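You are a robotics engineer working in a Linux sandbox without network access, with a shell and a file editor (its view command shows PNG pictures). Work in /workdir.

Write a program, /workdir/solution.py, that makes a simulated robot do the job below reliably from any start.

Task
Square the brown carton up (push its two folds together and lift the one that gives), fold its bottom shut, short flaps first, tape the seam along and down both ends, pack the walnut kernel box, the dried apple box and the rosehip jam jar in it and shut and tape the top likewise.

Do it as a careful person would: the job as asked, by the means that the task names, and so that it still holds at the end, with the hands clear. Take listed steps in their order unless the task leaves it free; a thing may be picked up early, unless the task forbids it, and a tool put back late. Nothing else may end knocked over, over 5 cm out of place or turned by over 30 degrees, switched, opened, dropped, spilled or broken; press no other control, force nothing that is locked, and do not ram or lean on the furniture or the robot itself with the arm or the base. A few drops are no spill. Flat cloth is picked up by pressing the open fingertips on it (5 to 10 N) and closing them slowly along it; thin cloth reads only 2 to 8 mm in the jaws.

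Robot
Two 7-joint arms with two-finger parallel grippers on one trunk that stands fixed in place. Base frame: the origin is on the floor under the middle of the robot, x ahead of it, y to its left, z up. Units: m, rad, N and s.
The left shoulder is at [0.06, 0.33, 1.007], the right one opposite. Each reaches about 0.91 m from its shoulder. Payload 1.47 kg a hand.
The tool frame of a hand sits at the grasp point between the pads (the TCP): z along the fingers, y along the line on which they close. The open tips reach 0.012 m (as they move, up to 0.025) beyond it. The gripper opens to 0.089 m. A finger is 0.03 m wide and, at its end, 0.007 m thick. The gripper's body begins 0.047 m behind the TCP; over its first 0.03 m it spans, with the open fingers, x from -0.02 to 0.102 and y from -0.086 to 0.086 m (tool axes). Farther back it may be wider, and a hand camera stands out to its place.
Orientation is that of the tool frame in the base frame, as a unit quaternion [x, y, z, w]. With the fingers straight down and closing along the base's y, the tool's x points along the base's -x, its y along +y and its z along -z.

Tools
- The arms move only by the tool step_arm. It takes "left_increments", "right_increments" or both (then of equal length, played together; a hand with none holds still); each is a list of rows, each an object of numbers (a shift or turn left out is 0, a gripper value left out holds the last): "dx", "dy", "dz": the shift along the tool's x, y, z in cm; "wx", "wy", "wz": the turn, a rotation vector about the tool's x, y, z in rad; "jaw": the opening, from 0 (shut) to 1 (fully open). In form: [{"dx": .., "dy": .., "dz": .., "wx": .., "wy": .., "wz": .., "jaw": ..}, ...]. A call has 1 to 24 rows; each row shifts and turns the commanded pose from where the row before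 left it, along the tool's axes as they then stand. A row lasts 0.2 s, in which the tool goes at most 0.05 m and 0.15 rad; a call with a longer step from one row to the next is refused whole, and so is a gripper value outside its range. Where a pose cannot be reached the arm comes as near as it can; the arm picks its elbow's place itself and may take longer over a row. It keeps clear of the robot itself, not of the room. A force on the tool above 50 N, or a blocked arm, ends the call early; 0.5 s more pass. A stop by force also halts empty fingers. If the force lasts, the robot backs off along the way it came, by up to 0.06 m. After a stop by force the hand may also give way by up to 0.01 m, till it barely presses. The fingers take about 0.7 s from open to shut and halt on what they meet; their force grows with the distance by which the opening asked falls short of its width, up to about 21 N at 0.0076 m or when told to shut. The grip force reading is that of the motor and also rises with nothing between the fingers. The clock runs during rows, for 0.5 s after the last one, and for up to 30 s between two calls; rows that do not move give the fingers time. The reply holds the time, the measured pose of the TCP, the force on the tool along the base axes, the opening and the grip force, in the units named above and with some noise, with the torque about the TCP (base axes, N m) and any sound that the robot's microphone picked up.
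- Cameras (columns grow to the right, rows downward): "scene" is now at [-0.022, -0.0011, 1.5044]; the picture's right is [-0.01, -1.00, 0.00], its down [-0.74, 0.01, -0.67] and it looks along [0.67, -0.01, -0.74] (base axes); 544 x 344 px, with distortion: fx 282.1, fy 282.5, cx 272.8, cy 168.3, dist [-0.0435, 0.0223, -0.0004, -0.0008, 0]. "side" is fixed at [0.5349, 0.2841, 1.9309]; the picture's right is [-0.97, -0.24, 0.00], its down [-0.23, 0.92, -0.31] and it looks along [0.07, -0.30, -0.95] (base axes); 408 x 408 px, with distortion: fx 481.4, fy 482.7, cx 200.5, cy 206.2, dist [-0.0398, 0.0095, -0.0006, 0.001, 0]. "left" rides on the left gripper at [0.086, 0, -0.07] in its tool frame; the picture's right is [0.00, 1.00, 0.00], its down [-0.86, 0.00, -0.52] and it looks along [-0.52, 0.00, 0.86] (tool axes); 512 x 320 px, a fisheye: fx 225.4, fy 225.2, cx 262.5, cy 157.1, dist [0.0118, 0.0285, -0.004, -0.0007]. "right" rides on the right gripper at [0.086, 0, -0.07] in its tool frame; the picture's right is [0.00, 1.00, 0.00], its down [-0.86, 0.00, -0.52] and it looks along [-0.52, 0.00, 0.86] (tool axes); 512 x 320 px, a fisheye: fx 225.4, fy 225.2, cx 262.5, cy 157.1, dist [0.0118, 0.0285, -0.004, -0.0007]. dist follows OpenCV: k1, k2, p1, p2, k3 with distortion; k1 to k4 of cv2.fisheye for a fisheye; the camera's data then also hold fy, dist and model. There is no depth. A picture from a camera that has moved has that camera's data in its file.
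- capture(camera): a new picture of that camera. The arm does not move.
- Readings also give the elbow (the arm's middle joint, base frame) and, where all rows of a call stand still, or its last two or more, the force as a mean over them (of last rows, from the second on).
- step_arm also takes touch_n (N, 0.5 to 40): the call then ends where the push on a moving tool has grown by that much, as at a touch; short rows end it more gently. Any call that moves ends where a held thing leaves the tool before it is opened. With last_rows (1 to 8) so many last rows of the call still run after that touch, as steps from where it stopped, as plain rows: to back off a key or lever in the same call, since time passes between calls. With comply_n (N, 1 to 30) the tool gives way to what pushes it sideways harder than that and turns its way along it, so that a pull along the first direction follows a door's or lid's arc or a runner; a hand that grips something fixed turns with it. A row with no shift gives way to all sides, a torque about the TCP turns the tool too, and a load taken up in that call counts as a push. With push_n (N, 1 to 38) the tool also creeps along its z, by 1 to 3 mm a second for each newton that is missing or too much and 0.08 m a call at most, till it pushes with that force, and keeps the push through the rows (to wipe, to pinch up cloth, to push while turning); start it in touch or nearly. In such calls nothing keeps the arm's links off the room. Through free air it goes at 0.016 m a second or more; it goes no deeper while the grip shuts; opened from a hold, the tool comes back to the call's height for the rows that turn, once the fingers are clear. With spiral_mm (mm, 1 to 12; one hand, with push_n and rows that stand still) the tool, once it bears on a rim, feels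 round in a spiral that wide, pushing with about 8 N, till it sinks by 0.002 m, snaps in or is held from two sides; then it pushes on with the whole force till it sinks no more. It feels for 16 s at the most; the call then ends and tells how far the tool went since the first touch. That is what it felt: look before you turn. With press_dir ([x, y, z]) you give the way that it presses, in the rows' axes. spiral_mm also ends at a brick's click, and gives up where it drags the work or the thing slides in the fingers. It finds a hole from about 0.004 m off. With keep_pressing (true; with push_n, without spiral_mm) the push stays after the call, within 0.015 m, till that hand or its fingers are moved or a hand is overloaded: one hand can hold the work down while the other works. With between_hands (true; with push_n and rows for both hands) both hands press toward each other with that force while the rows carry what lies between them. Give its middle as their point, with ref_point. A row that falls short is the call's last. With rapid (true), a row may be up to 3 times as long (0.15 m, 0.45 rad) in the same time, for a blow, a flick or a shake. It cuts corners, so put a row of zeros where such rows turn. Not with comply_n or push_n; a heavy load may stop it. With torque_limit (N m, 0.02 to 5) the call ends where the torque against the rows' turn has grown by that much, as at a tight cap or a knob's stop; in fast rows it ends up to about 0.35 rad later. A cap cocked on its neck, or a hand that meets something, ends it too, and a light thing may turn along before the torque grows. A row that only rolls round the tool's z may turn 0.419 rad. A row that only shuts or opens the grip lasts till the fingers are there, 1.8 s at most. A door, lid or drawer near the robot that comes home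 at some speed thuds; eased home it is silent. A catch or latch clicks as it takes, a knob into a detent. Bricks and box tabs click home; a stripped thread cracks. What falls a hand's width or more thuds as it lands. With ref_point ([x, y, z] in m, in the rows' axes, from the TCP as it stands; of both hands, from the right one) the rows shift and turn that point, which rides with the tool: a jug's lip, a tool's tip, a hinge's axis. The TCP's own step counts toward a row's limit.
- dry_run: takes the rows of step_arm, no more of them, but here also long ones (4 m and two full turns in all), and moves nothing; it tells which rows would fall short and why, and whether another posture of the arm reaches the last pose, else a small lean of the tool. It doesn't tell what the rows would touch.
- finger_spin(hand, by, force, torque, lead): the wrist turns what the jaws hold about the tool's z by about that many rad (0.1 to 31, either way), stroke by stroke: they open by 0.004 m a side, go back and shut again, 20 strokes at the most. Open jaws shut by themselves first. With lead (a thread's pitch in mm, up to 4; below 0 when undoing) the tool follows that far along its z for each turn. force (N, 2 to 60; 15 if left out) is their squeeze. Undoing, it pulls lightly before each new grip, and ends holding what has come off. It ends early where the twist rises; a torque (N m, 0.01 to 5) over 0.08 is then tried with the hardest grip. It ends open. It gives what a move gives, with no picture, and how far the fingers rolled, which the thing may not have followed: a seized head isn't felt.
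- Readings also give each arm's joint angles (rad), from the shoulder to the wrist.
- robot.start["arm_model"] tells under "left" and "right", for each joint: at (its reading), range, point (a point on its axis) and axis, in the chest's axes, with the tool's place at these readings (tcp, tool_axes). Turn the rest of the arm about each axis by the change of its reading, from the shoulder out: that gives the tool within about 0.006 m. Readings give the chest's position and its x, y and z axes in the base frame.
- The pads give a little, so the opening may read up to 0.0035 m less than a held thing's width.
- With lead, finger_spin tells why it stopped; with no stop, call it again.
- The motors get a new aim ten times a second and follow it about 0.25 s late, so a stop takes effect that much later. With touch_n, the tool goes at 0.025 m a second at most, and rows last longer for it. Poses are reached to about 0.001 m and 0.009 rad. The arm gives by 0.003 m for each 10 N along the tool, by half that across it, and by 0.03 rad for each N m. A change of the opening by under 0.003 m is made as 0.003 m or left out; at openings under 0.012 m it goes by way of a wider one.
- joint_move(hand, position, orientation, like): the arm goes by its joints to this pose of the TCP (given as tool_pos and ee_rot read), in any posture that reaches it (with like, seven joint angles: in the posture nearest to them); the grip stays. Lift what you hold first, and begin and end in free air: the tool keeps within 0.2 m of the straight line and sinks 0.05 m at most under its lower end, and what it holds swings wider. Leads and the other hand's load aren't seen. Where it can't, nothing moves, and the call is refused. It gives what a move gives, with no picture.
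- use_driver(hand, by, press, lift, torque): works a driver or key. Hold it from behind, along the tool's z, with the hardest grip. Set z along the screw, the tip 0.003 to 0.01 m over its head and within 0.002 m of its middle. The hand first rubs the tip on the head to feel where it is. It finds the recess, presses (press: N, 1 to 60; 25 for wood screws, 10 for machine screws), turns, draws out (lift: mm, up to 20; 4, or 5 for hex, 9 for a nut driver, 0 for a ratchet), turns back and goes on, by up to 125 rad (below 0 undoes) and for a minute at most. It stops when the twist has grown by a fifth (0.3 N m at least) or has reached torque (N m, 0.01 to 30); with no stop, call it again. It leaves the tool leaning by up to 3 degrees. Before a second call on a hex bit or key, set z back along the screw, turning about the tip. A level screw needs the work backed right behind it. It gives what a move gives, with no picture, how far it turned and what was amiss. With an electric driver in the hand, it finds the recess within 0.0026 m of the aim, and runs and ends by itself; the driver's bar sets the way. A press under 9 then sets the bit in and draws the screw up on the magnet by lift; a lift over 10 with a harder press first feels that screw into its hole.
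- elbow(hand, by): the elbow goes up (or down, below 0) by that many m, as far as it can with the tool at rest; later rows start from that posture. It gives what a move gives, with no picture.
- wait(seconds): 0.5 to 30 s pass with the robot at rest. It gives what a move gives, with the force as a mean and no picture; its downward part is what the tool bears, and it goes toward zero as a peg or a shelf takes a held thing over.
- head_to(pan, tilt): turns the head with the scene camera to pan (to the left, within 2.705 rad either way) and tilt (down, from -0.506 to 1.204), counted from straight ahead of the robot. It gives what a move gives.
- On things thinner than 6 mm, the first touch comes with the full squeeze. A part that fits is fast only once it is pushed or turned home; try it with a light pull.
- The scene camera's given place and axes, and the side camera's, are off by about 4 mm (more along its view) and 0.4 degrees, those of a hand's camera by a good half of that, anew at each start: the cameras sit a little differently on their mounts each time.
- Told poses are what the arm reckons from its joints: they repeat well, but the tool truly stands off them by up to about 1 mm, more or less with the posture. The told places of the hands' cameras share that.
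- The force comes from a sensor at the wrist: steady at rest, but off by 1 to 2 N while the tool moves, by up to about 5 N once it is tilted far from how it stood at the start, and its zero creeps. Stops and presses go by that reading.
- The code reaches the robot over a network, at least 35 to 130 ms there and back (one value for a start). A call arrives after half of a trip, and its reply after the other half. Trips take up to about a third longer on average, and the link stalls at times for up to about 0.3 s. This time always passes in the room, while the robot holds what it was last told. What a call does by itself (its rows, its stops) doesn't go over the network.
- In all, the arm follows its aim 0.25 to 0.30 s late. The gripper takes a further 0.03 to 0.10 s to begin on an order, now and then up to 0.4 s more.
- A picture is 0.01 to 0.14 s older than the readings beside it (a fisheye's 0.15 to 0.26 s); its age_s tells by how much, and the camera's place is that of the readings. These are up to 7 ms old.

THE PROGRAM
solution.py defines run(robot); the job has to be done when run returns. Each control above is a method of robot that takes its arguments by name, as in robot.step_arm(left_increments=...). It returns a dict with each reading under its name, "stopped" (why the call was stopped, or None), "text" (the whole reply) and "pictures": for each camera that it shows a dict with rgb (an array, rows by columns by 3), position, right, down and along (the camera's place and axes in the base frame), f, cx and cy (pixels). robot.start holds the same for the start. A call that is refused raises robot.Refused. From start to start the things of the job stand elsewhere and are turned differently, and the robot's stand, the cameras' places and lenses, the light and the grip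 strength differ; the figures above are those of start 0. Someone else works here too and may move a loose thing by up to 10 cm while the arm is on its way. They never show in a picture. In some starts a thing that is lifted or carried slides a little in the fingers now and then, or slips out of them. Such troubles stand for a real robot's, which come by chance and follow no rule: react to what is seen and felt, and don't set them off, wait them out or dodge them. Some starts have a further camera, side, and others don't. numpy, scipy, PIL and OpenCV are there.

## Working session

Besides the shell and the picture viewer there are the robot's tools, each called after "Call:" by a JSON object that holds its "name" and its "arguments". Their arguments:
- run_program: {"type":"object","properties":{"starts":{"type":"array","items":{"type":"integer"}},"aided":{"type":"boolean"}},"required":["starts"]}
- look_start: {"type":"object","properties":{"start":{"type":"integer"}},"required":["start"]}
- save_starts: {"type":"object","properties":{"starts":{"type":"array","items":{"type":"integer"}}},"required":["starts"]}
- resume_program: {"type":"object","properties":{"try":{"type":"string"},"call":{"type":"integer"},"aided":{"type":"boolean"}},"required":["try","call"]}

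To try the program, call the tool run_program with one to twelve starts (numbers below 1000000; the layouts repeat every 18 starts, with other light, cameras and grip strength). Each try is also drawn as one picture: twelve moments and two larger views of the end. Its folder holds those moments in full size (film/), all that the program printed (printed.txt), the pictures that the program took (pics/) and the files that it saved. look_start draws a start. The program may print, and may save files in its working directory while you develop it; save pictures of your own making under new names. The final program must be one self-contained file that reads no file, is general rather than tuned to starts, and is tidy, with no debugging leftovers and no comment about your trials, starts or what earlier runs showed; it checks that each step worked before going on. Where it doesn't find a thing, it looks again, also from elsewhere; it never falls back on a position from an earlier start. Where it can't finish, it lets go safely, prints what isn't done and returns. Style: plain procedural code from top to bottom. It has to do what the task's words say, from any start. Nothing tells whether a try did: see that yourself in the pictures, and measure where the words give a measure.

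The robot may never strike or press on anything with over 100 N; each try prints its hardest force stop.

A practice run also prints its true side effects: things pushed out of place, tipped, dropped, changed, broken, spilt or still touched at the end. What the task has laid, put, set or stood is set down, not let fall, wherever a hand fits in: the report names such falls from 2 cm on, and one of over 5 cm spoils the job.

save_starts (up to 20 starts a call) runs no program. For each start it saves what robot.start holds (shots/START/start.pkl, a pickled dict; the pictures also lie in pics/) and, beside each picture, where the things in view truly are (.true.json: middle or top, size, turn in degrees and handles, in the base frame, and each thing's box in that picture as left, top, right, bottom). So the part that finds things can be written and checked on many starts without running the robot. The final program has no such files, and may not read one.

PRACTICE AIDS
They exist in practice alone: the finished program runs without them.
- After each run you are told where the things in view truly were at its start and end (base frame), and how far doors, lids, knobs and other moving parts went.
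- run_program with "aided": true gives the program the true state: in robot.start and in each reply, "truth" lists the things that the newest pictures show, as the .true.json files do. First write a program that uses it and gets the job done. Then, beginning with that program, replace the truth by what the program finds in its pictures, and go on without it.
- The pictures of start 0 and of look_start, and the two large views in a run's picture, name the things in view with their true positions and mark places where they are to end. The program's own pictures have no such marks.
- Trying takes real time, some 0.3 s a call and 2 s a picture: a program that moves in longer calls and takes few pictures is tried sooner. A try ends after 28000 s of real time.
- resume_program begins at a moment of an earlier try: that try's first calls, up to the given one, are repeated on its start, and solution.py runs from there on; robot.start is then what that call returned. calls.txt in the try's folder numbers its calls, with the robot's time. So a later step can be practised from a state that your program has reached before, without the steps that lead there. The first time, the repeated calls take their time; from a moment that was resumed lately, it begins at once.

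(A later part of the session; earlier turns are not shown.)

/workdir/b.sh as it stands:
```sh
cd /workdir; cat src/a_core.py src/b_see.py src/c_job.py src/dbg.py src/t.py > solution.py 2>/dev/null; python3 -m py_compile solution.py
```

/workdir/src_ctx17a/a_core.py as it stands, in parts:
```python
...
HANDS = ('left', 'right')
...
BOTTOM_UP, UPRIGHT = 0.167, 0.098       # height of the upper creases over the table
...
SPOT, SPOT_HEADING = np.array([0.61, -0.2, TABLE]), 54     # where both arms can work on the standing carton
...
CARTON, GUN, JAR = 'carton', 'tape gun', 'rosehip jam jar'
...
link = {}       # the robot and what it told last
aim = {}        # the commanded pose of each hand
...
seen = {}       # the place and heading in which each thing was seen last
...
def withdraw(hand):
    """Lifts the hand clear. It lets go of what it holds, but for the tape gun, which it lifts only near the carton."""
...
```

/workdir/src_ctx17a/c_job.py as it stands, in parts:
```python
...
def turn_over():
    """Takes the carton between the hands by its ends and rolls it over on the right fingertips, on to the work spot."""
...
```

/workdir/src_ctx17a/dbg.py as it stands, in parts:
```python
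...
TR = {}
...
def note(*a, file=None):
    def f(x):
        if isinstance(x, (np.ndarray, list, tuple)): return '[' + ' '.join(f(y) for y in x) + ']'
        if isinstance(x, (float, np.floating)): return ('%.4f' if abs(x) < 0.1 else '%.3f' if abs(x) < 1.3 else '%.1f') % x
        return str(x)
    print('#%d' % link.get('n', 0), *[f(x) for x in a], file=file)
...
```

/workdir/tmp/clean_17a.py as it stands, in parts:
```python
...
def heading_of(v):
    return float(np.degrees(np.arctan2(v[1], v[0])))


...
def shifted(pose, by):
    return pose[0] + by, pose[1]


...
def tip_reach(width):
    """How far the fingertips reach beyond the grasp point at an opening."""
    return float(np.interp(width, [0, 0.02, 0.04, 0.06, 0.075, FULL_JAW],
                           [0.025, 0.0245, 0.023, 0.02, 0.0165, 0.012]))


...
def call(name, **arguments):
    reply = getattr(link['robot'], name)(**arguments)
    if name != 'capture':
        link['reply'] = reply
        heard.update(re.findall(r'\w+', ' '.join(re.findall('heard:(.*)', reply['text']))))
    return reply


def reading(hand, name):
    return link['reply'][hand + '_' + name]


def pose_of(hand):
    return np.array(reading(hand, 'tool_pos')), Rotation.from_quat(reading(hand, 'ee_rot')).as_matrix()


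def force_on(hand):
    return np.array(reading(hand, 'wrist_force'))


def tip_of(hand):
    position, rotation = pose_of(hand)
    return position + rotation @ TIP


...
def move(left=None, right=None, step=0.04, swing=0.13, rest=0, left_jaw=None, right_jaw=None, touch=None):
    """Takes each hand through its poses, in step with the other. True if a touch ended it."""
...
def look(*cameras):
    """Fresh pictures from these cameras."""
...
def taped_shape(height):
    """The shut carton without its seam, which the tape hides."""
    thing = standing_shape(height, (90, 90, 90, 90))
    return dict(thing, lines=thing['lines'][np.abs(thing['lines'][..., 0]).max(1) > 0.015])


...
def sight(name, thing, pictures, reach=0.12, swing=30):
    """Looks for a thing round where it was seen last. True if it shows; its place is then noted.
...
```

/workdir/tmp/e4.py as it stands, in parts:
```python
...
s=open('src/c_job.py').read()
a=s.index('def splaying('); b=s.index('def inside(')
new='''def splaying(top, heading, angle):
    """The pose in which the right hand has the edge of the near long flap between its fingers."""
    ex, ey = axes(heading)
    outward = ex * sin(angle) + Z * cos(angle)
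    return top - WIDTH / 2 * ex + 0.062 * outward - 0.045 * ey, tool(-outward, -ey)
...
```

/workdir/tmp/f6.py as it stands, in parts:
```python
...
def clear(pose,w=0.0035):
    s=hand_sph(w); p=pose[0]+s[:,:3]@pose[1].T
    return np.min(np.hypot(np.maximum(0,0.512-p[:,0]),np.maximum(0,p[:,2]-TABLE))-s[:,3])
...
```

View /workdir/runs/137_start136/film.png

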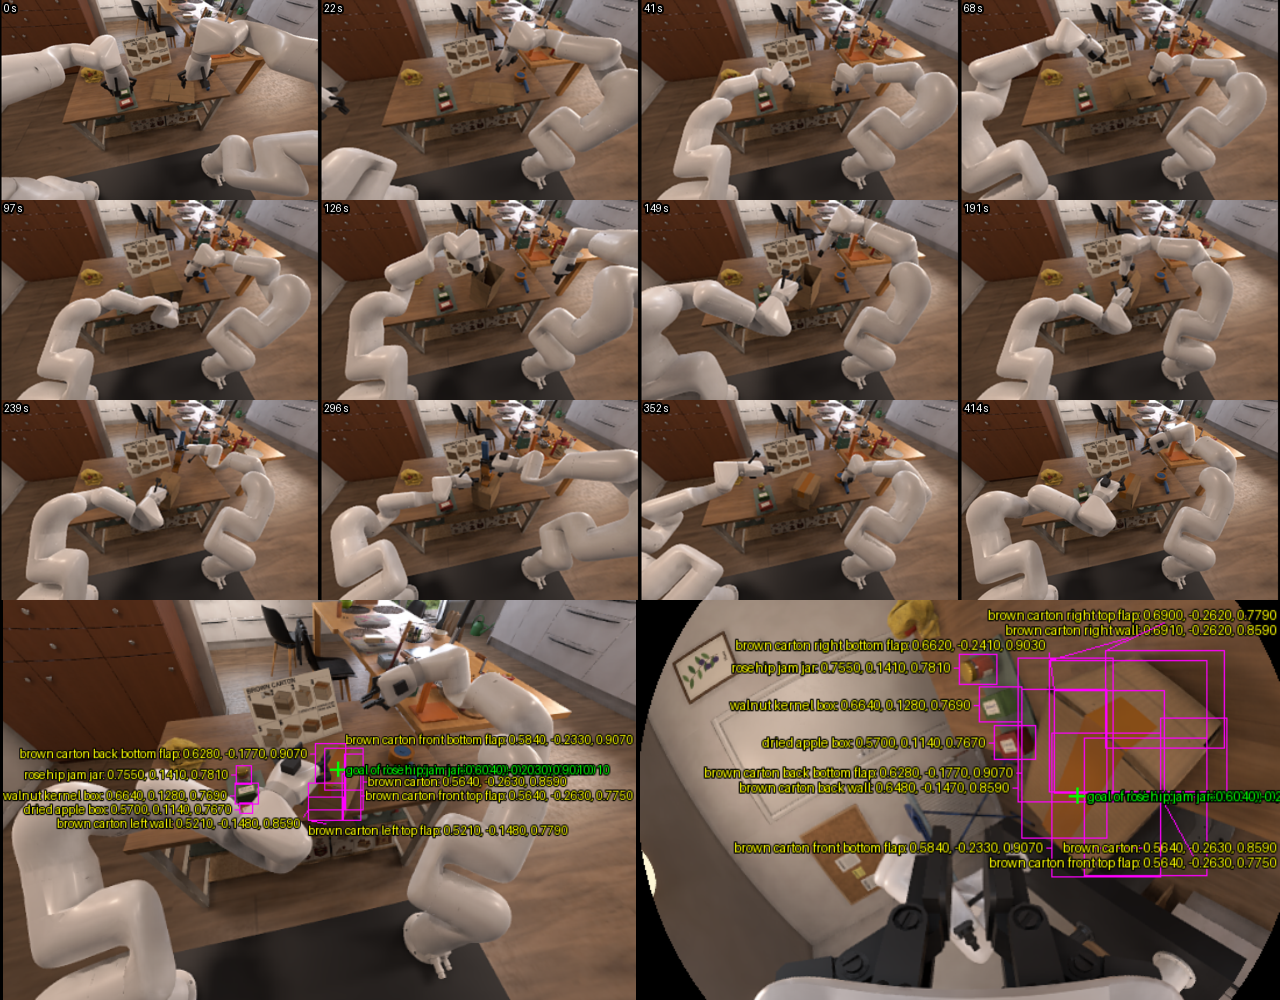

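```bash
cd /workdir && cat src/dbg.py | sed -n 1,76p; sed -n '/^def trouble_of/,/^def move/p;/^def let_go/,/^def withdraw/p;/^def plan/,/^def park/p' src/a_core.py; cat tr.sh
```

```text
# ================================================================ DEBUG
import pickle
np.set_printoptions(precision=4, suppress=True, linewidth=200)
TR = {}
def quiet(*a): note(*a, file=open('trace.txt', 'a'))
def note(*a, file=None):
    def f(x):
        if isinstance(x, (np.ndarray, list, tuple)): return '[' + ' '.join(f(y) for y in x) + ']'
        if isinstance(x, (float, np.floating)): return ('%.4f' if abs(x) < 0.1 else '%.3f' if abs(x) < 1.3 else '%.1f') % x
        return str(x)
    print('#%d' % link.get('n', 0), *[f(x) for x in a], file=file)
_call = call
def call(name, **k):
    import traceback
    r = _call(name, **k); link['n'] = link.get('n', 0) + 1
    who = '/'.join('%s:%d' % (f.name, f.lineno) for f in traceback.extract_stack()[:-1] if f.name not in ('call', 'move', 'go', 'shift', 'run', 'swing_to', 'feel', 'grip', 'rise', 'steady_force', 'press', 'enter', '<module>') and 'solution' in f.filename)[-60:]
    known = ('time_s', 'left_', 'right_', 'chest', 'head', 'picture', 'scene', 'side', 'left', 'right:', 'truth')
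    odd = [l[:170] for l in r['text'].split('\n') if l and (not l.startswith(known) or 'hand' in l[:12]) and 'heard: rip' not in l and 'heard: snap' not in l and 'allow a turn' not in l and 'as was asked' not in l]
    if name == 'joint_move' and abs(k['like'][1]) > 0.1 and np.abs(np.array(r[k['hand'] + '_joint angles']) - k['like']).max() > 0.15: quiet('POSTURE %s for %s' % (r[k['hand'] + '_joint angles'], np.round(k['like'], 2)))
    heard = [l for l in r['text'].split('\n') if 'heard' in l]
    if heard: quiet(*heard)
    if name != 'capture':
        big = max(np.linalg.norm(r[h + '_wrist_force']) for h in HANDS)
        odd = [l for l in odd if 'stops so far' not in l]
        if odd or big > 22: note('!!', who, name, *odd, 'F', np.round(r['left_wrist_force']), np.round(r['right_wrist_force']))
        with open('trace.txt', 'a') as o:
            o.write('%d t%.0f %s | %s\n' % (link['n'], r['time_s'], who, ' | '.join('%s F%s w%.4f q%s' % (np.round(r[h + '_tool_pos'], 3).tolist(), r[h + '_wrist_force'], r[h + '_width'], np.round(r[h + '_joint angles'], 1).tolist()) for h in HANDS)))
    for t in r.get('truth', []) if name == 'capture' else []: TR[t['name']] = t
    return r
C = 'brown carton'
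DATA = []
def callers():
    import traceback
    return [f.name for f in traceback.extract_stack() if 'solution' in f.filename and f.name not in ('look', 'sight', 'callers', 'run', '<module>', 'attempt', 'whole_job', '<lambda>')]
_look = look
def look(*cams):
    TR.clear(); pics = _look(*cams)
    DATA.append(dict(tag='/'.join(callers()), n=link['n'], pics={c: {k: v for k, v in p.items() if k not in ('edges', 'paint', 'clear')} for c, p in zip(cams, pics)}, truth=dict(TR), seen=dict(seen), poses={h: pose_of(h) for h in HANDS}, widths={h: reading(h, 'width') for h in HANDS}))
    return pics
def true_place(name, thing):
    T = TR
    if name in GOODS and name in T: return np.array(T[name]['centre']), T[name]['yaw'], 180 if 'box' in name else 1e-6
    if name == GUN and 'blue tape gun' in T:
        g = T['blue tape gun']; u, v = axes(g['yaw']); return np.array(g['centre']) - 0.045 * u - 0.019 * v, g['yaw'], 360
    if name == CARTON and C in T:
        if T[C]['centre'][2] < 0.75: return np.array(T[C]['centre']), T[C]['yaw'] + 90, 180
        if C + ' back wall' in T: return (np.array(T[C]['centre']) + T[C + ' back wall']['centre']) / 2, T[C]['yaw'] + 90, 180
_fit, _sight = fit, sight
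def fit(*a):
    link['fit'] = _fit(*a); return link['fit']
def sight(name, thing, *a):
    before = seen[name]; ok = _sight(name, thing, *a); f = link['fit']; t = true_place(name, thing); e = np.zeros(3)
    if t: e = np.r_[1000 * np.array(axes(f[1])) @ (f[0] - t[0]), wrap(f[1] - t[1], t[2])]
    flaps = ' '.join('%s=%.0f' % (''.join(w[0] for w in n.split()[2:4]), t['now']) for n, t in sorted(TR.items()) if name == CARTON and ('flap' in n or 'left wall' in n) and abs(t['now']) > 2.5)
    moved = np.linalg.norm(f[0] - before[0])
    loud = not ok or (np.abs(e).max() > 9 or moved > 0.03) and 'survey' not in callers()
    (note if loud else quiet)('see' if ok else 'UNSEEN', '/'.join(callers()), name, '(%.3f %.3f %.0f) q%.2f moved %.0f' % (*f[0][:2], f[1], f[2], 1000 * moved), 'err %.0f %.0f %.1f' % tuple(e) if t else '', flaps)
    return ok
def begin(robot):
    link.update(robot=robot, reply=robot.start)
    read_arms(robot.start if 'arm_model' in robot.start else pickle.load(open('/workdir/shots/0/start.pkl', 'rb')))
    aim.update({hand: pose_of(hand) for hand in HANDS})
_run = run
def guarded(f):
    def run(robot):
        begin(robot)
        try: f(robot); note('DONE')
        except GiveUp as e: note('GIVEUP', e)
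        finally: pickle.dump(DATA, open('data.pkl', 'wb'))
    return run
def resume(run, n):
    """What was seen up to call n of an earlier try."""
    D = [x for x in pickle.load(open('/workdir/runs/%s/data.pkl' % run, 'rb')) if x['n'] > n]
    seen.update(D[0]['seen'])
def trouble_of(stop):
    """Words for a stop."""
    for hand in laden:
        if 'left the tool' in stop and (hand + ' hand' in stop or len(laden) == 1):
            return 'the %s slipped from the fingers' % left_below(hand)
    return 'the arms were stopped: ' + stop


def move(left=None, right=None, step=0.04, swing=0.13, rest=0, left_jaw=None, right_jaw=None, touch=None):
def plan(hand, paths):
    """The ease of the easiest of these paths, its number and the best posture to begin it in."""
    choices = [(ease(hand, joints, path), i, joints) for i, path in enumerate(paths) for joints in postures(hand, path[0])]
    return max(choices, key=lambda choice: choice[0], default=(-1, 0, None))


def enter(hand, *paths):
    """Swings the arm to the start of the easiest of these paths, in the best posture for it. Tells which."""
    score, i, joints = plan(hand, paths)
    if score < 0.06 or link.get("verbose"): note('enter', hand, i, score, joints)
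    if score < 0:
        raise GiveUp('the %s hand cannot reach its work' % hand)
    swing_to(hand, joints)
    return i


def rise(hand, height=1.08):
    """Lifts the hand, and draws it in as far as the arm's length asks."""
    lift = max(0, height - aim[hand][0][2]) * Z
    points = forward(hand, reading(hand, 'joint angles'))[1]
    wrist = points[5] + lift - points[1]
    excess = np.linalg.norm(wrist[:2]) - np.sqrt(ARM_LENGTH ** 2 - wrist[2] ** 2)
    shift(hand, lift - max(0, excess) * pointing(heading_of(wrist)))


def park(hand):
def let_go(hand):
    """Lowers what the hand holds until it rests, and opens the fingers."""
    feel(hand, min(0, TABLE + 0.005 - tip_of(hand)[2]) * Z)
    if laden[hand] != CARTON:
        left_below(hand)
    grip(hand, reading(hand, 'width') + 0.014)


def withdraw(hand):
# usage: tr.sh RUN[_startN] from to [l|r|q]
f=$(ls -d /workdir/runs/$1* | head -1)/trace.txt
awk -v a=$2 -v b=$3 '{n=$1; sub("#","",n)} n+0>=a&&n+0<=b' $f | grep -v 'view_from' | { [ "$4" = q ] && cat || sed 's/ q\[[^]]*\]//g'; } | sed -E 's/, / /g; s/\b0\./\./g; s/^([0-9]+) t[0-9]+ [^|]*\/([^/]*\/[^/|]*)\|/\1 \2|/' | { case "$4" in l) cut -d'|' -f1,2;; r) cut -d'|' -f1,3;; *) cat;; esac; }
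```

```bash
cd /workdir && cat > src/t.py <<'EOF'
@guarded
def run(robot):
    link['verbose'] = True
    seen[CARTON] = SPOT, SPOT_HEADING
    sight(CARTON, taped_shape(BOTTOM_UP), look(*HANDS), 0.03)
    for _ in range(2):
        try:
            turn_over()
            break
        except GiveUp as e:
            note('GAVE', e, link['reply']['stopped'], seen[CARTON], aim['left'][0], aim['right'][0])
            for hand in HANDS:
                with suppress(GiveUp):
                    withdraw(hand)
EOF
sh b.sh; sed -n '/^def left_below/,/^def trouble_of/p;/^def postures/,/^def plan/p' src/a_core.py; sed -n '/^def well_taped/,/^def hold_again/p' src/c_job.py | head -40
```

```text
def postures(hand, pose):
    """Joint angles for a pose, with the elbow more or less outward and the wrist bent either way."""
    reach = backed(pose, 0.29)[0] - arms[hand]['points'][1]
    inward = np.radians(heading_of(reach)) * (-1 if hand == 'left' else 1)
    for elbow in (10, 25, 42, 60):
        joints, miss = solve(hand, pose, vec(inward - 0.6, 0.6, 0.8, 1.7, -0.5, 1, 0), 60, elbow)
        flipped = joints * vec(1, 1, 1, 1, 1, -1, 1) + np.pi * vec(0, 0, 0, 0, 1, 0, 1)
        for found, error in ((joints, miss), solve(hand, pose, flipped, 60, elbow)):
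            if error < 1e-3:
                yield wrap(found, 2 * np.pi)


def ease(hand, joints, path):
    """How far, at the worst, the arm stays from its limits, its dead points and the table along a path."""
    low, high = arms[hand]['limits'].T
    worst = []
    for last, target in zip(path[:1] + path, path):
        count = steps_needed(last, target, 0.04, 0.2)
        for i in range(count):
            joints, miss = solve(hand, between(last, target, (i + 1) / count), joints)
            if miss > 1e-3:
                return -1
            points = forward(hand, joints)[1]
            up, outward = elbow_axes(hand, points)
            lean = np.arctan2((points[3] - points[1]) @ outward, (points[3] - points[1]) @ up)
            worst.append(min((joints - low).min(), (high - joints).min(), joints[3] - 0.5, lean + 0.35, 1.75 - lean,
                             0.15 + abs(joints[1]), 0.15 + abs(joints[5]),
                             10 * max(0.45 - points[5, 0], points[5, 2] - TABLE - 0.125)))
    return min(worst) + 0.1 * np.mean(worst)


# ---------------------------------------------------------------- moving

def call(name, **arguments):
    reply = getattr(link['robot'], name)(**arguments)
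    if name != 'capture':
        link['reply'] = reply
        heard.update(re.findall(r'\w+', ' '.join(re.findall('heard:(.*)', reply['text']))))
    return reply


def reading(hand, name):
    return link['reply'][hand + '_' + name]


def pose_of(hand):
    return np.array(reading(hand, 'tool_pos')), Rotation.from_quat(reading(hand, 'ee_rot')).as_matrix()


def force_on(hand):
    return np.array(reading(hand, 'wrist_force'))


def tip_of(hand):
    position, rotation = pose_of(hand)
    return position + rotation @ TIP


def rows_to(hand, poses, jaw):
    """The rows that take a hand's commanded pose through these poses."""
    rows = []
    for target in poses:
        position, rotation = aim[hand]
        values = np.r_[100 * rotation.T @ (target[0] - position), turn_vector(rotation.T @ target[1])]
        rows.append(dict(zip(('dx', 'dy', 'dz', 'wx', 'wy', 'wz'), np.round(values, 6).tolist())))
        if jaw is not None:
            rows[-1]['jaw'] = min(1.0, float(jaw) / FULL_JAW)
        aim[hand] = target
    return rows


def left_below(hand):
def left_below(hand):
    """Notes that what a hand held has to be looked for below it. The goods may then stand on the board or beside it."""
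    """Notes that what a hand held has to be looked for below it. The goods may then stand on the board or beside it."""
    name = laden.pop(hand)
    name = laden.pop(hand)
    place, heading = seen[name]
    place, heading = seen[name]
    seen[name] = np.r_[aim[hand][0][:2], (TABLE + BOARD) / 2 if name in GOODS else place[2]], heading
    seen[name] = np.r_[aim[hand][0][:2], (TABLE + BOARD) / 2 if name in GOODS else place[2]], heading
    return name
    return name




def trouble_of(stop):
def trouble_of(stop):
    """Words for a stop."""
    for hand in laden:
        if 'left the tool' in stop and (hand + ' hand' in stop or len(laden) == 1):
            return 'the %s slipped from the fingers' % left_below(hand)
    return 'the arms were stopped: ' + stop


def move(left=None, right=None, step=0.04, swing=0.13, rest=0, left_jaw=None, right_jaw=None, touch=None):
    """Takes each hand through its poses, in step with the other. True if a touch ended it."""
    paths = {hand: path if isinstance(path, list) else [path]
             for hand, path in zip(HANDS, (left, right)) if path is not None}
    jaws = dict(left=left_jaw, right=right_jaw)
    for hand in HANDS:
        if jaws[hand]:
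            laden.pop(hand, None)
    poses, last = {hand: [] for hand in paths}, dict(aim)
    for i in range(max(len(path) for path in paths.values())):
        targets = {hand: path[min(i, len(path) - 1)] for hand, path in paths.items()}
        count = max(steps_needed(last[hand], targets[hand], step, swing) for hand in paths)
        for hand in paths:
            poses[hand] += [between(last[hand], targets[hand], (j + 1) / count) for j in range(count)]
        last = targets
    for hand in paths:
        poses[hand] += [last[hand]] * rest
    for first in range(0, len(poses[hand]), 24):
        arguments = {hand + '_increments': rows_to(hand, poses[hand][first:first + 24], jaws[hand]) for hand in paths}
        reply = call('step_arm', **arguments, **({} if touch is None else {'touch_n': touch}))
        stop, wanted = reply['stopped'], dict(aim)
        if stop:
            aim.update({hand: pose_of(hand) for hand in HANDS})
        for hand, name in laden.items():
            if name != CARTON and reading(hand, 'width') < 0.008:
                raise GiveUp('the %s slipped from the fingers' % left_below(hand))
        if stop:
            if touch is not None and 'as was asked' in stop:
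                return True
            if 'left the tool' not in stop or any(hand + ' hand' in stop for hand in laden):
                raise GiveUp(trouble_of(stop))
            done = first + int(re.search(r'\d+', stop)[0]) - 1
            remaining = [poses[hand][done:] if hand in paths else wanted[hand] for hand in HANDS]
            return move(*remaining, step, swing, 0, left_jaw, right_jaw, touch)
        for hand in paths:
            if hand + ' hand out of reach' in reply['text']:
                aim[hand] = pose_of(hand)
                if np.linalg.norm(wanted[hand][0] - aim[hand][0]) > 0.015:
                    raise GiveUp('the %s hand cannot reach its place' % hand)
    return False


def go(hand, path, jaw=None, **options):
    return move(**{hand: path, hand + '_jaw': jaw}, **options)


def shift(hand, by, **options):
    return go(hand, shifted(aim[hand], by), **options)


def grip(hand, opening):
    """Sets the jaws, waits for them and tells their opening."""
    go(hand, aim[hand], jaw=opening, rest=5)
    return reading(hand, 'width')


def take(hand, name, least, most):
    """Shuts the jaws on a thing, and checks by their opening that they have it."""
    width = grip(hand, 0)
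    if not least < width < most:
        grip(hand, width + 0.014)
        raise GiveUp('the %s hand missed the %s' % (hand, name))
    laden[hand] = name


def feel(hand, by, force=2.0):
    """Moves slowly until the hand touches something. True if it did. The other hand keeps its push."""
    other = HANDS[hand == 'left']
    pushing_toward = aim[other]
    touched = shift(hand, by, step=0.003, touch=force)
    if np.linalg.norm(pushing_toward[0] - aim[other][0]) > 0.002:
        go(other, pushing_toward, step=0.005)
    return touched


def steady_force(hand):
    go(hand, aim[hand], rest=3)
    return force_on(hand)


def press(hand, direction, force, zero, depth=0.03):
    """Leans along a direction until the hand pushes with this force. True if it does."""
    gone = 0
    for _ in range(8):
        missing = force + (force_on(hand) - zero) @ direction
        if abs(missing) < 1.5:
            return True
        more = float(np.clip(0.0007 * missing, -0.008, min(0.008, depth - gone)))
        gone += more
        shift(hand, more * direction, step=0.004, rest=3)
    return False


def lowest(hand, joints):
    """The height of the lowest part of the hand, or of the tape gun in it."""
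    position, rotation = forward(hand, joints)[0]
    spots = [2 * TIP, 1.2 * CAMERA, vec(0, 0.08, -0.06), vec(0, -0.08, -0.06)]
    if hand == 'right' and hand in laden:
        spots.append(turn(Y, -GUN_TILT) @ TOE)
    return position[2] + min(rotation[2] @ spot for spot in spots)


def swing_to(hand, goal):
    """Takes the arm through free air to these joint angles. Where the hand would dip on the way, the shoulder lifts it."""
    for step in (0.6, 0.3, 0.15, 0.15):
        start = np.array(reading(hand, 'joint angles'))

        def way(part, lift):
            return start + (goal - start) * part - lift * sin(180 * part) * np.eye(7)[1]

        floor = min(lowest(hand, start), lowest(hand, goal), 1.0) - 0.01
        lift = max(np.arange(0, 1.1, 0.1), key=lambda lift: min(
            [floor] + [lowest(hand, way(part, lift)) for part in np.linspace(0.1, 0.9, 9)]))
        count = int(max(np.abs(goal - start).max(), 4 * lift) / step) + 1
        for joints in (way((i + 1) / count, lift) for i in range(count)):
            pose = forward(hand, joints)[0]
            try:
                reply = call('joint_move', hand=hand, position=pose[0].tolist(), like=joints.tolist(),
                             orientation=Rotation.from_matrix(pose[1]).as_quat().tolist())
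            except link['robot'].Refused as refusal:
                note('refused', hand, joints, refusal)
                if step > 0.15:
                    break
                continue
            aim[hand] = pose
            if reply['stopped']:
                aim.update({hand: pose_of(hand) for hand in HANDS})
                raise GiveUp(trouble_of(reply['stopped']))
        if np.abs(goal - reading(hand, 'joint angles')).max() < 0.25:
            return
    raise GiveUp('the %s arm did not get into its posture' % hand)


def plan(hand, paths):
def well_taped(height):
    """Looks whether the tape lies along the seam and down both ends.

    The middle of the seam is judged from above, as it gleams when seen at a slant.
    """
    top, heading = top_of(height)
    ex, ey = axes(heading)
    enter('right', [(top - 0.11 * ey + 0.09 * Z, tool(-Z + 0.2 * X, -ey))])
    go('right', aim['right'], jaw=FULL_JAW, rest=3)
    enter('left', [(top + 0.2 * ey + 0.06 * Z, tool(pointing(heading - 90, 15), Z))])
    go('left', aim['left'], jaw=FULL_JAW, rest=3)
    pictures = look(*HANDS)
    sight(CARTON, taped_shape(height), pictures, 0.03)
    top, heading = top_of(height)
    ex, ey = axes(heading)
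    tail = [(0.102, 0.014), (0.102, 0.024), (0.102, 0.034)]
    return all(taped(picture, top + vec(*[(along, 0) for along in seam], *tail) @ vec(outward, -Z), ex)
               for picture, outward, seam in zip(pictures, (ey, -ey), ((0.055, 0.08), (-0.02, 0.015, 0.045, 0.08))))


def hold_again(height):
```

Call:
{"name": "resume_program", "arguments": {"try": "137_start136", "call": 197, "aided": true}}

```text
start 136: the program ran to its end; ended at 409 s after 22 calls; force stops 0; side effects: none; picture: runs/138_start136/film.png
truly, at the start (base frame, m): walnut kernel box middle [0.664, 0.128, 0.769], turned -82.0 degrees; brown carton inside top [0.627, -0.187, 0.813], turned -110.0 degrees; dried apple box middle [0.57, 0.114, 0.767], turned -76.0 degrees; rosehip jam jar middle [0.755, 0.141, 0.781], turned -72.0 degrees; produce board middle [0.661, 0.127, 0.744], turned -82.0 degrees; brown carton back bottom flap middle [0.541, -0.305, 0.751], turned to 0.0 degrees (shut 90.0, open 0.0); brown carton right bottom flap middle [0.535, -0.334, 0.744], turned to -0.0 degrees (shut 90.0, open 0.0); brown carton left bottom flap middle [0.602, -0.146, 0.748], turned to 0.0 degrees (shut 90.0, open 0.0); brown carton front bottom flap middle [0.588, -0.173, 0.742], turned to 0.0 degrees (shut 90.0, open 0.0); brown carton back wall middle [0.62, -0.333, 0.751], turned to 178.0 degrees (shut 90.0, open 0.0); brown carton left wall middle [0.677, -0.172, 0.748], turned to 2.0 degrees (shut 90.0, open 0.0)
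truly, at the end (base frame, m): brown carton middle [0.654, -0.141, 0.79], turned -38.0 degrees; walnut kernel box middle [0.664, 0.128, 0.769], turned -82.0 degrees; brown carton inside top [0.61, -0.198, 0.748], turned -38.0 degrees; dried apple box middle [0.57, 0.114, 0.767], turned -76.0 degrees; rosehip jam jar middle [0.755, 0.141, 0.781], turned -72.0 degrees; brown carton left top flap middle [0.532, -0.137, 0.87], turned to 0.0 degrees (shut 90.0, open 0.0); brown carton right top flap middle [0.692, -0.263, 0.87], turned to -0.0 degrees (shut 90.0, open 0.0); brown carton back top flap middle [0.57, -0.257, 0.874], turned to 1.2 degrees (shut 90.0, open 0.0); brown carton front top flap middle [0.654, -0.142, 0.874], turned to 0.8 degrees (shut 90.0, open 0.0); brown carton left wall middle [0.532, -0.137, 0.79], turned to 87.6 degrees (shut 90.0, open 0.0); brown carton right wall middle [0.692, -0.263, 0.79], turned to 87.6 degrees (shut 90.0, open 0.0); brown carton back wall middle [0.57, -0.258, 0.79], turned to 92.4 degrees (shut 90.0, open 0.0); brown carton right bottom flap middle [0.663, -0.242, 0.746], turned to 89.8 degrees (shut 90.0, open 0.0); brown carton left bottom flap middle [0.561, -0.158, 0.746], turned to 89.8 degrees (shut 90.0, open 0.0); brown carton back bottom flap middle [0.592, -0.23, 0.742], turned to 90.1 degrees (shut 90.0, open 0.0); brown carton front bottom flap middle [0.632, -0.169, 0.742], turned to 90.2 degrees (shut 90.0, open 0.0)
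truly, parts that move: brown carton back bottom flap turns from 90 (shut) to 0 (open) degrees: 0 at the start, -1.5 to 90.3 on the way, 90.1 at the end; brown carton right bottom flap turns from 90 (shut) to 0 (open) degrees: -0 at the start, -0 to 107 on the way, 89.8 at the end; brown carton left bottom flap turns from 90 (shut) to 0 (open) degrees: 0 at the start, 0 to 119.5 on the way, 89.8 at the end; brown carton front bottom flap turns from 90 (shut) to 0 (open) degrees: 0 at the start, -1.4 to 90.3 on the way, 90.2 at the end; brown carton back wall turns from 90 (shut) to 0 (open) degrees: 178 at the start, 45 to 178 on the way, 92.4 at the end; brown carton left wall turns from 90 (shut) to 0 (open) degrees: 2 at the start, 2 to 135 on the way, 87.6 at the end; brown carton back top flap turns from 90 (shut) to 0 (open) degrees: 0 at the start, 0 to 2.9 on the way, 1.2 at the end; brown carton front top flap turns from 90 (shut) to 0 (open) degrees: 0 at the start, -1 to 2 on the way, 0.8 at the end
#3 enter left 0 0.172 [-0.0726 1.120 1.279 2.3 0.126 -1.4 2.1]
#7 enter right 1 0.713 [-0.852 0.960 0.928 1.180 0.360 1.4 0.129]
#22 DONE
```

```bash
cd /workdir && sh tr.sh 138_start136 9 22 | cut -c1-200; python3 - <<'EOF'
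import cv2,numpy as np
ims=[cv2.imread('/workdir/runs/137_start%d/pics/%s.png'%k) for k in ((136,'245_left'),(136,'246_right'),(138,'244_left'),(138,'245_right'))]
ims=[cv2.resize(i,None,fx=.62,fy=.62,interpolation=cv2.INTER_AREA) for i in ims]
cv2.imwrite('/workdir/tmp/a.png',np.hstack(ims))
EOF
```

```text
9 t383 turn_over:1575 | [.487 -.103 1.007] F[-.1 -.6 -.8] w0.0888 | [.695 -.338 .996] F[.9 3.9 2.6] w0.0888
10 t385 turn_over:1576 | [.498 -.112 .857] F[-.1 -.4 -.5] w0.0699 | [.725 -.298 .864] F[.6 3.5 2.5] w0.0000
11 look:1965/look:561 | [.498 -.112 .857] F[.0 -.4 -.6] w0.0699 | [.725 -.298 .864] F[.5 3.6 2.5] w0.0000
#13 see turn_over/confirm carton (.609 -.200 57) q0.45 moved 4 err -1 1 2.5 bb=90 fb=90 lb=90 lw=88 rb=90
14 t392 turn_over:1579 | [.515 -.127 .857] F[-6.4 2.9 .1] w0.0713 | [.708 -.287 .866] F[7.2 .3 2.2] w0.0000
#14 squeeze [6.7 -3.3 -.300]
15 t397 turn_over:1592 | [.512 -.13 .904] F[-5.1 3.5 -1.1] w0.0707 | [.706 -.288 .913] F[5.9 -.2 1.7] w0.0000
16 t400 turn_over:1592 | [.512 -.13 .903] F[-5.9 3.6 -.9] w0.0707 | [.706 -.288 .913] F[6.5 -.3 1.6] w0.0000
17 t403 turn_over:1593 | [.512 -.13 .789] F[-5.5 2.3 2.8] w0.0707 | [.706 -.288 .799] F[4.9 -.5 4.8] w0.0000
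18 t405 turn_over:1596 | [.499 -.119 .788] F[.3 -.6 -.5] w0.0699 | [.727 -.302 .796] F[.6 3.8 2.3] w0.0000
19 t407 turn_over:1597 | [.49 -.113 1.007] F[.2 -.5 -1.0] w0.0699 | [.692 -.35 .996] F[.4 3.9 2.1] w0.0000
20 look:1965/look:561 | [.49 -.114 1.008] F[.1 -.3 -.7] w0.0699 | [.692 -.35 .996] F[.5 3.4 2.4] w0.0000
#22 see turn_over carton (.613 -.197 53) q0.28 moved 4 err 2 1 1.2 bb=90 fb=90 lb=90 lw=88 rb=90
```

View /workdir/tmp/a.png

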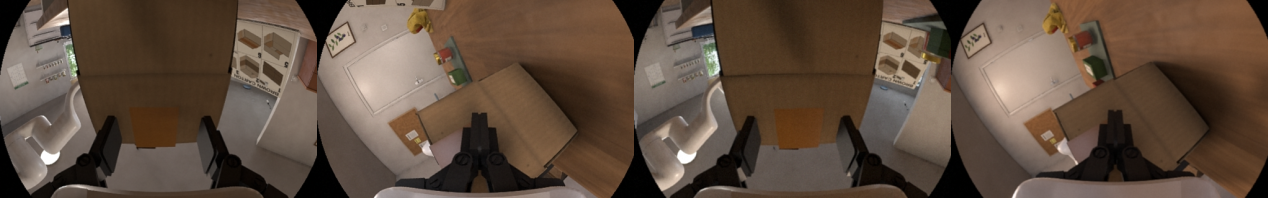

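```bash
cd /workdir && cat > src/t.py <<'EOF'
@guarded
def run(robot):
    def show(tag):
        TR.clear(); call('capture', camera='scene'); call('capture', camera='right')
        T = TR
        note(tag, 'F', force_on('left'), force_on('right'), 'L', pose_of('left')[0], 'R', pose_of('right')[0], reading('left', 'width'),
             [T[k]['centre'] for k in (C + ' left wall', C + ' right wall', C, C + ' back wall') if k in T], T.get(C, {}).get('yaw'), link['reply'].get('stopped'))
    show('start')
    note(tip_of('right'), pose_of('left')[0] + pose_of('left')[1] @ (tip_reach(0.07) * Z), heading_of(pose_of('left')[1][:, 2]))
    for i in range(2):
        move(shifted(aim['left'], 0.02 * Z), shifted(aim['right'], 0.02 * Z), step=0.015, rest=1)
        show('up')
EOF
sh b.sh
```

```text
(no output)
```

Call:
{"name": "resume_program", "arguments": {"try": "137_start136", "call": 213, "aided": true}}

```text
start 136: the program ran to its end; ended at 398 s after 8 calls; force stops 0; side effects: none; picture: runs/139_start136/film.png
truly, at the start (base frame, m): walnut kernel box middle [0.664, 0.128, 0.769], turned -82.0 degrees; brown carton inside top [0.627, -0.187, 0.813], turned -110.0 degrees; dried apple box middle [0.57, 0.114, 0.767], turned -76.0 degrees; rosehip jam jar middle [0.755, 0.141, 0.781], turned -72.0 degrees; produce board middle [0.661, 0.127, 0.744], turned -82.0 degrees; brown carton back bottom flap middle [0.541, -0.305, 0.751], turned to 0.0 degrees (shut 90.0, open 0.0); brown carton right bottom flap middle [0.535, -0.334, 0.744], turned to -0.0 degrees (shut 90.0, open 0.0); brown carton left bottom flap middle [0.602, -0.146, 0.748], turned to 0.0 degrees (shut 90.0, open 0.0); brown carton front bottom flap middle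 [0.588, -0.173, 0.742], turned to 0.0 degrees (shut 90.0, open 0.0); brown carton back wall middle [0.62, -0.333, 0.751], turned to 178.0 degrees (shut 90.0, open 0.0); brown carton left wall middle [0.677, -0.172, 0.748], turned to 2.0 degrees (shut 90.0, open 0.0)
truly, at the end (base frame, m): brown carton middle [0.564, -0.263, 0.859], turned -34.0 degrees; walnut kernel box middle [0.664, 0.128, 0.769], turned -82.0 degrees; brown carton inside top [0.604, -0.203, 0.901], turned -34.0 degrees; dried apple box middle [0.57, 0.114, 0.767], turned -76.0 degrees; rosehip jam jar middle [0.755, 0.141, 0.781], turned -72.0 degrees; brown carton right bottom flap middle [0.662, -0.241, 0.903], turned to 89.9 degrees (shut 90.0, open 0.0); brown carton right wall middle [0.691, -0.262, 0.859], turned to 87.6 degrees (shut 90.0, open 0.0); brown carton front bottom flap middle [0.584, -0.233, 0.907], turned to 90.2 degrees (shut 90.0, open 0.0); brown carton back bottom flap middle [0.628, -0.177, 0.907], turned to 90.2 degrees (shut 90.0, open 0.0); brown carton right top flap middle [0.69, -0.262, 0.779], turned to -0.0 degrees (shut 90.0, open 0.0); brown carton back wall middle [0.648, -0.147, 0.859], turned to 92.4 degrees (shut 90.0, open 0.0); brown carton left bottom flap middle [0.55, -0.169, 0.903], turned to 89.9 degrees (shut 90.0, open 0.0); brown carton front top flap middle [0.564, -0.263, 0.775], turned to 1.0 degrees (shut 90.0, open 0.0); brown carton back top flap middle [0.648, -0.148, 0.775], turned to 1.2 degrees (shut 90.0, open 0.0); brown carton left wall middle [0.521, -0.148, 0.859], turned to 87.6 degrees (shut 90.0, open 0.0); brown carton left top flap middle [0.521, -0.148, 0.779], turned to 0.0 degrees (shut 90.0, open 0.0)
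truly, parts that move: brown carton back bottom flap turns from 90 (shut) to 0 (open) degrees: 0 at the start, 0 to 90.2 on the way, 90.2 at the end; brown carton right bottom flap turns from 90 (shut) to 0 (open) degrees: -0 at the start, -0 to 89.9 on the way, 89.9 at the end; brown carton left bottom flap turns from 90 (shut) to 0 (open) degrees: 0 at the start, 0 to 89.9 on the way, 89.9 at the end; brown carton front bottom flap turns from 90 (shut) to 0 (open) degrees: 0 at the start, 0 to 90.2 on the way, 90.2 at the end; brown carton back wall turns from 90 (shut) to 0 (open) degrees: 178 at the start, 92.4 to 178 on the way, 92.4 at the end; brown carton left wall turns from 90 (shut) to 0 (open) degrees: 2 at the start, 2 to 87.6 on the way, 87.6 at the end; brown carton right wall turns from 90 (shut) to 0 (open) degrees: 87.6 at the start, 87.6 to 87.6 on the way, 87.6 at the end; brown carton left top flap turns from 90 (shut) to 0 (open) degrees: 0 at the start, 0 to 0 on the way, 0 at the end
#2 start F [0.200 -0.400 -0.600] [0.500 3.7 2.3] L [0.473 -0.0993 1.041] R [0.707 -0.287 0.895] 0.0699 [[0.521 -0.148 0.859] [0.691 -0.262 0.859] [0.564 -0.263 0.859] [0.648 -0.147 0.859]] -34.0 None
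#2 [0.708 -0.265 0.883] [0.487 -0.110 1.041] -37.1
#5 up F [0.0000 -0.500 -0.800] [0.600 3.7 2.3] L [0.473 -0.0993 1.060] R [0.707 -0.287 0.916] 0.0699 [[0.521 -0.148 0.859] [0.691 -0.262 0.859] [0.564 -0.263 0.859] [0.648 -0.147 0.859]] -34.0 None
#8 up F [0.300 -0.500 -0.800] [0.500 3.5 2.2] L [0.473 -0.0995 1.081] R [0.706 -0.287 0.936] 0.0699 [[0.521 -0.148 0.859] [0.691 -0.262 0.859] [0.564 -0.263 0.859] [0.648 -0.147 0.859]] -34.0 None
#8 DONE
```

```bash
cd /workdir && cat > src/t.py <<'EOF'
@guarded
def run(robot):
    def show(tag):
        TR.clear(); call('capture', camera='scene'); call('capture', camera='right')
        T = TR
        note(tag, 'F', force_on('left'), force_on('right'), 'L', pose_of('left')[0], 'R', pose_of('right')[0], reading('left', 'width'), reading('left', 'grip_force'),
             [T[k]['centre'] for k in (C + ' left wall', C + ' right wall', C, C + ' back wall') if k in T], T.get(C, {}).get('yaw'), link['reply'].get('stopped'))
    print([l[:200] for l in robot.start['text'].split('\n') if not l.startswith(('left_', 'right_', 'chest', 'head', 'time'))][:6])
    show('start')
    note(tip_of('right'), pose_of('left')[0] + pose_of('left')[1] @ (tip_reach(0.07) * Z), heading_of(pose_of('left')[1][:, 2]))
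    for i in range(2):
        move(shifted(aim['left'], 0.02 * Z), shifted(aim['right'], 0.02 * Z), step=0.015, rest=1)
        show('up')
EOF
sh b.sh
```

```text
(no output)
```

Call:
{"name": "resume_program", "arguments": {"try": "137_start136", "call": 211, "aided": true}}

```text
start 136: the program ran to its end; ended at 395 s after 8 calls; force stops 0; side effects: none; picture: runs/140_start136/film.png
truly, at the start (base frame, m): walnut kernel box middle [0.664, 0.128, 0.769], turned -82.0 degrees; brown carton inside top [0.627, -0.187, 0.813], turned -110.0 degrees; dried apple box middle [0.57, 0.114, 0.767], turned -76.0 degrees; rosehip jam jar middle [0.755, 0.141, 0.781], turned -72.0 degrees; produce board middle [0.661, 0.127, 0.744], turned -82.0 degrees; brown carton back bottom flap middle [0.541, -0.305, 0.751], turned to 0.0 degrees (shut 90.0, open 0.0); brown carton right bottom flap middle [0.535, -0.334, 0.744], turned to -0.0 degrees (shut 90.0, open 0.0); brown carton left bottom flap middle [0.602, -0.146, 0.748], turned to 0.0 degrees (shut 90.0, open 0.0); brown carton front bottom flap middle [0.588, -0.173, 0.742], turned to 0.0 degrees (shut 90.0, open 0.0); brown carton back wall middle [0.62, -0.333, 0.751], turned to 178.0 degrees (shut 90.0, open 0.0); brown carton left wall middle [0.677, -0.172, 0.748], turned to 2.0 degrees (shut 90.0, open 0.0)
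truly, at the end (base frame, m): brown carton middle [0.568, -0.26, 0.859], turned -34.0 degrees; walnut kernel box middle [0.664, 0.128, 0.769], turned -82.0 degrees; brown carton inside top [0.609, -0.201, 0.901], turned -34.0 degrees; dried apple box middle [0.57, 0.114, 0.767], turned -76.0 degrees; rosehip jam jar middle [0.755, 0.141, 0.781], turned -72.0 degrees; brown carton left bottom flap middle [0.556, -0.166, 0.903], turned to 89.9 degrees (shut 90.0, open 0.0); brown carton left wall middle [0.527, -0.145, 0.859], turned to 87.6 degrees (shut 90.0, open 0.0); brown carton right bottom flap middle [0.666, -0.239, 0.903], turned to 89.9 degrees (shut 90.0, open 0.0); brown carton right wall middle [0.695, -0.26, 0.859], turned to 87.6 degrees (shut 90.0, open 0.0); brown carton front bottom flap middle [0.588, -0.231, 0.907], turned to 90.2 degrees (shut 90.0, open 0.0); brown carton back bottom flap middle [0.634, -0.174, 0.907], turned to 90.2 degrees (shut 90.0, open 0.0); brown carton left top flap middle [0.527, -0.145, 0.779], turned to 0.0 degrees (shut 90.0, open 0.0); brown carton back wall middle [0.654, -0.145, 0.859], turned to 92.4 degrees (shut 90.0, open 0.0); brown carton right top flap middle [0.695, -0.26, 0.779], turned to -0.0 degrees (shut 90.0, open 0.0); brown carton back top flap middle [0.654, -0.146, 0.775], turned to 1.0 degrees (shut 90.0, open 0.0); brown carton front top flap middle [0.569, -0.26, 0.775], turned to 0.9 degrees (shut 90.0, open 0.0)
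truly, parts that move: brown carton back bottom flap turns from 90 (shut) to 0 (open) degrees: 0 at the start, 0 to 90.2 on the way, 90.2 at the end; brown carton right bottom flap turns from 90 (shut) to 0 (open) degrees: -0 at the start, -0 to 89.9 on the way, 89.9 at the end; brown carton left bottom flap turns from 90 (shut) to 0 (open) degrees: 0 at the start, 0 to 89.9 on the way, 89.9 at the end; brown carton front bottom flap turns from 90 (shut) to 0 (open) degrees: 0 at the start, 0 to 90.2 on the way, 90.2 at the end; brown carton back wall turns from 90 (shut) to 0 (open) degrees: 178 at the start, 92.4 to 178 on the way, 92.4 at the end; brown carton left wall turns from 90 (shut) to 0 (open) degrees: 2 at the start, 2 to 87.6 on the way, 87.6 at the end; brown carton right wall turns from 90 (shut) to 0 (open) degrees: 87.6 at the start, 87.6 to 87.6 on the way, 87.6 at the end; brown carton left top flap turns from 90 (shut) to 0 (open) degrees: 0 at the start, 0 to 0 on the way, 0 at the end
["left joints allow a turn about the tool's z of: [6.283, -1.571]", "right joints allow a turn about the tool's z of: [3.316, -3.665]", 'stopped in row 3 (left hand): the held thing left the tool; the commanded pose is now the measured one']
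#2 start F [-1.200 0.300 -0.900] [1.8 2.9 1.6] L [0.512 -0.130 0.886] R [0.707 -0.288 0.895] 0.0699 0.600 [[0.526 -0.146 0.886] [0.693 -0.262 0.889] [0.566 -0.261 0.891] [0.653 -0.147 0.884]] -35.0 stopped in row 3 (left hand): the held thing left the tool; the commanded pose is now the measured one
#2 [0.708 -0.266 0.883] [0.526 -0.140 0.886] -37.3
#5 up F [0.0000 -0.600 -0.600] [0.500 3.6 2.4] L [0.512 -0.130 0.906] R [0.707 -0.287 0.916] 0.0699 0.0000 [[0.527 -0.145 0.859] [0.695 -0.260 0.859] [0.568 -0.260 0.859] [0.654 -0.145 0.859]] -34.0 None
#8 up F [0.200 -0.400 -0.900] [0.500 3.7 2.4] L [0.513 -0.130 0.926] R [0.707 -0.288 0.936] 0.0699 0.0000 [[0.527 -0.145 0.859] [0.695 -0.260 0.859] [0.568 -0.260 0.859] [0.654 -0.145 0.859]] -34.0 None
#8 DONE
```

```bash
cd /workdir && cat > src/t.py <<'EOF'
@guarded
def run(robot):
    def show(tag):
        TR.clear(); call('capture', camera='right')
        T = TR
        note(tag, 'F', force_on('left'), force_on('right'), 'Lz', pose_of('left')[0][2], 'w', reading('left', 'width'), reading('left', 'grip_force'), reading('left', 'wrist_torque'),
             [T[k]['centre'] for k in (C + ' left wall', C + ' right wall') if k in T], T.get(C, {}).get('yaw'), link['reply'].get('stopped'))
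    show('start')
    for i in range(5):
        move(shifted(aim['left'], 0.009 * Z), shifted(aim['right'], 0.009 * Z), step=0.015)
        show('up')
EOF
sh b.sh; grep -h -A1 "turn_over" runs/1[0-3]*_start*/trace.txt 2>/dev/null | grep -E "turn_over:" | grep -o "F\[[^]]*\] w0.07[0-9]*" | awk '{print $NF}' | sort | uniq -c | tr '\n' ' '; grep -l "left the tool" runs/*/trace.txt runs/*/printed.txt 2>/dev/null | wc -l; grep -h "turn_over.*left the tool" runs/*/printed.txt | cut -c1-200 | head; grep -l "carton slipped" runs/*/printed.txt
```

```text
     15 w0.0700       7 w0.0704       4 w0.0707       4 w0.0708       6 w0.0709       3 w0.0713 22
#27 !! turn_over:836 step_arm stopped in row 3 (left hand): the held thing left the tool; the commanded pose is now the measured one F [-1.000 1.000 -4.0] [-0.0000 0.0000 -0.0000]
runs/137_start136/printed.txt
runs/137_start138/printed.txt
```

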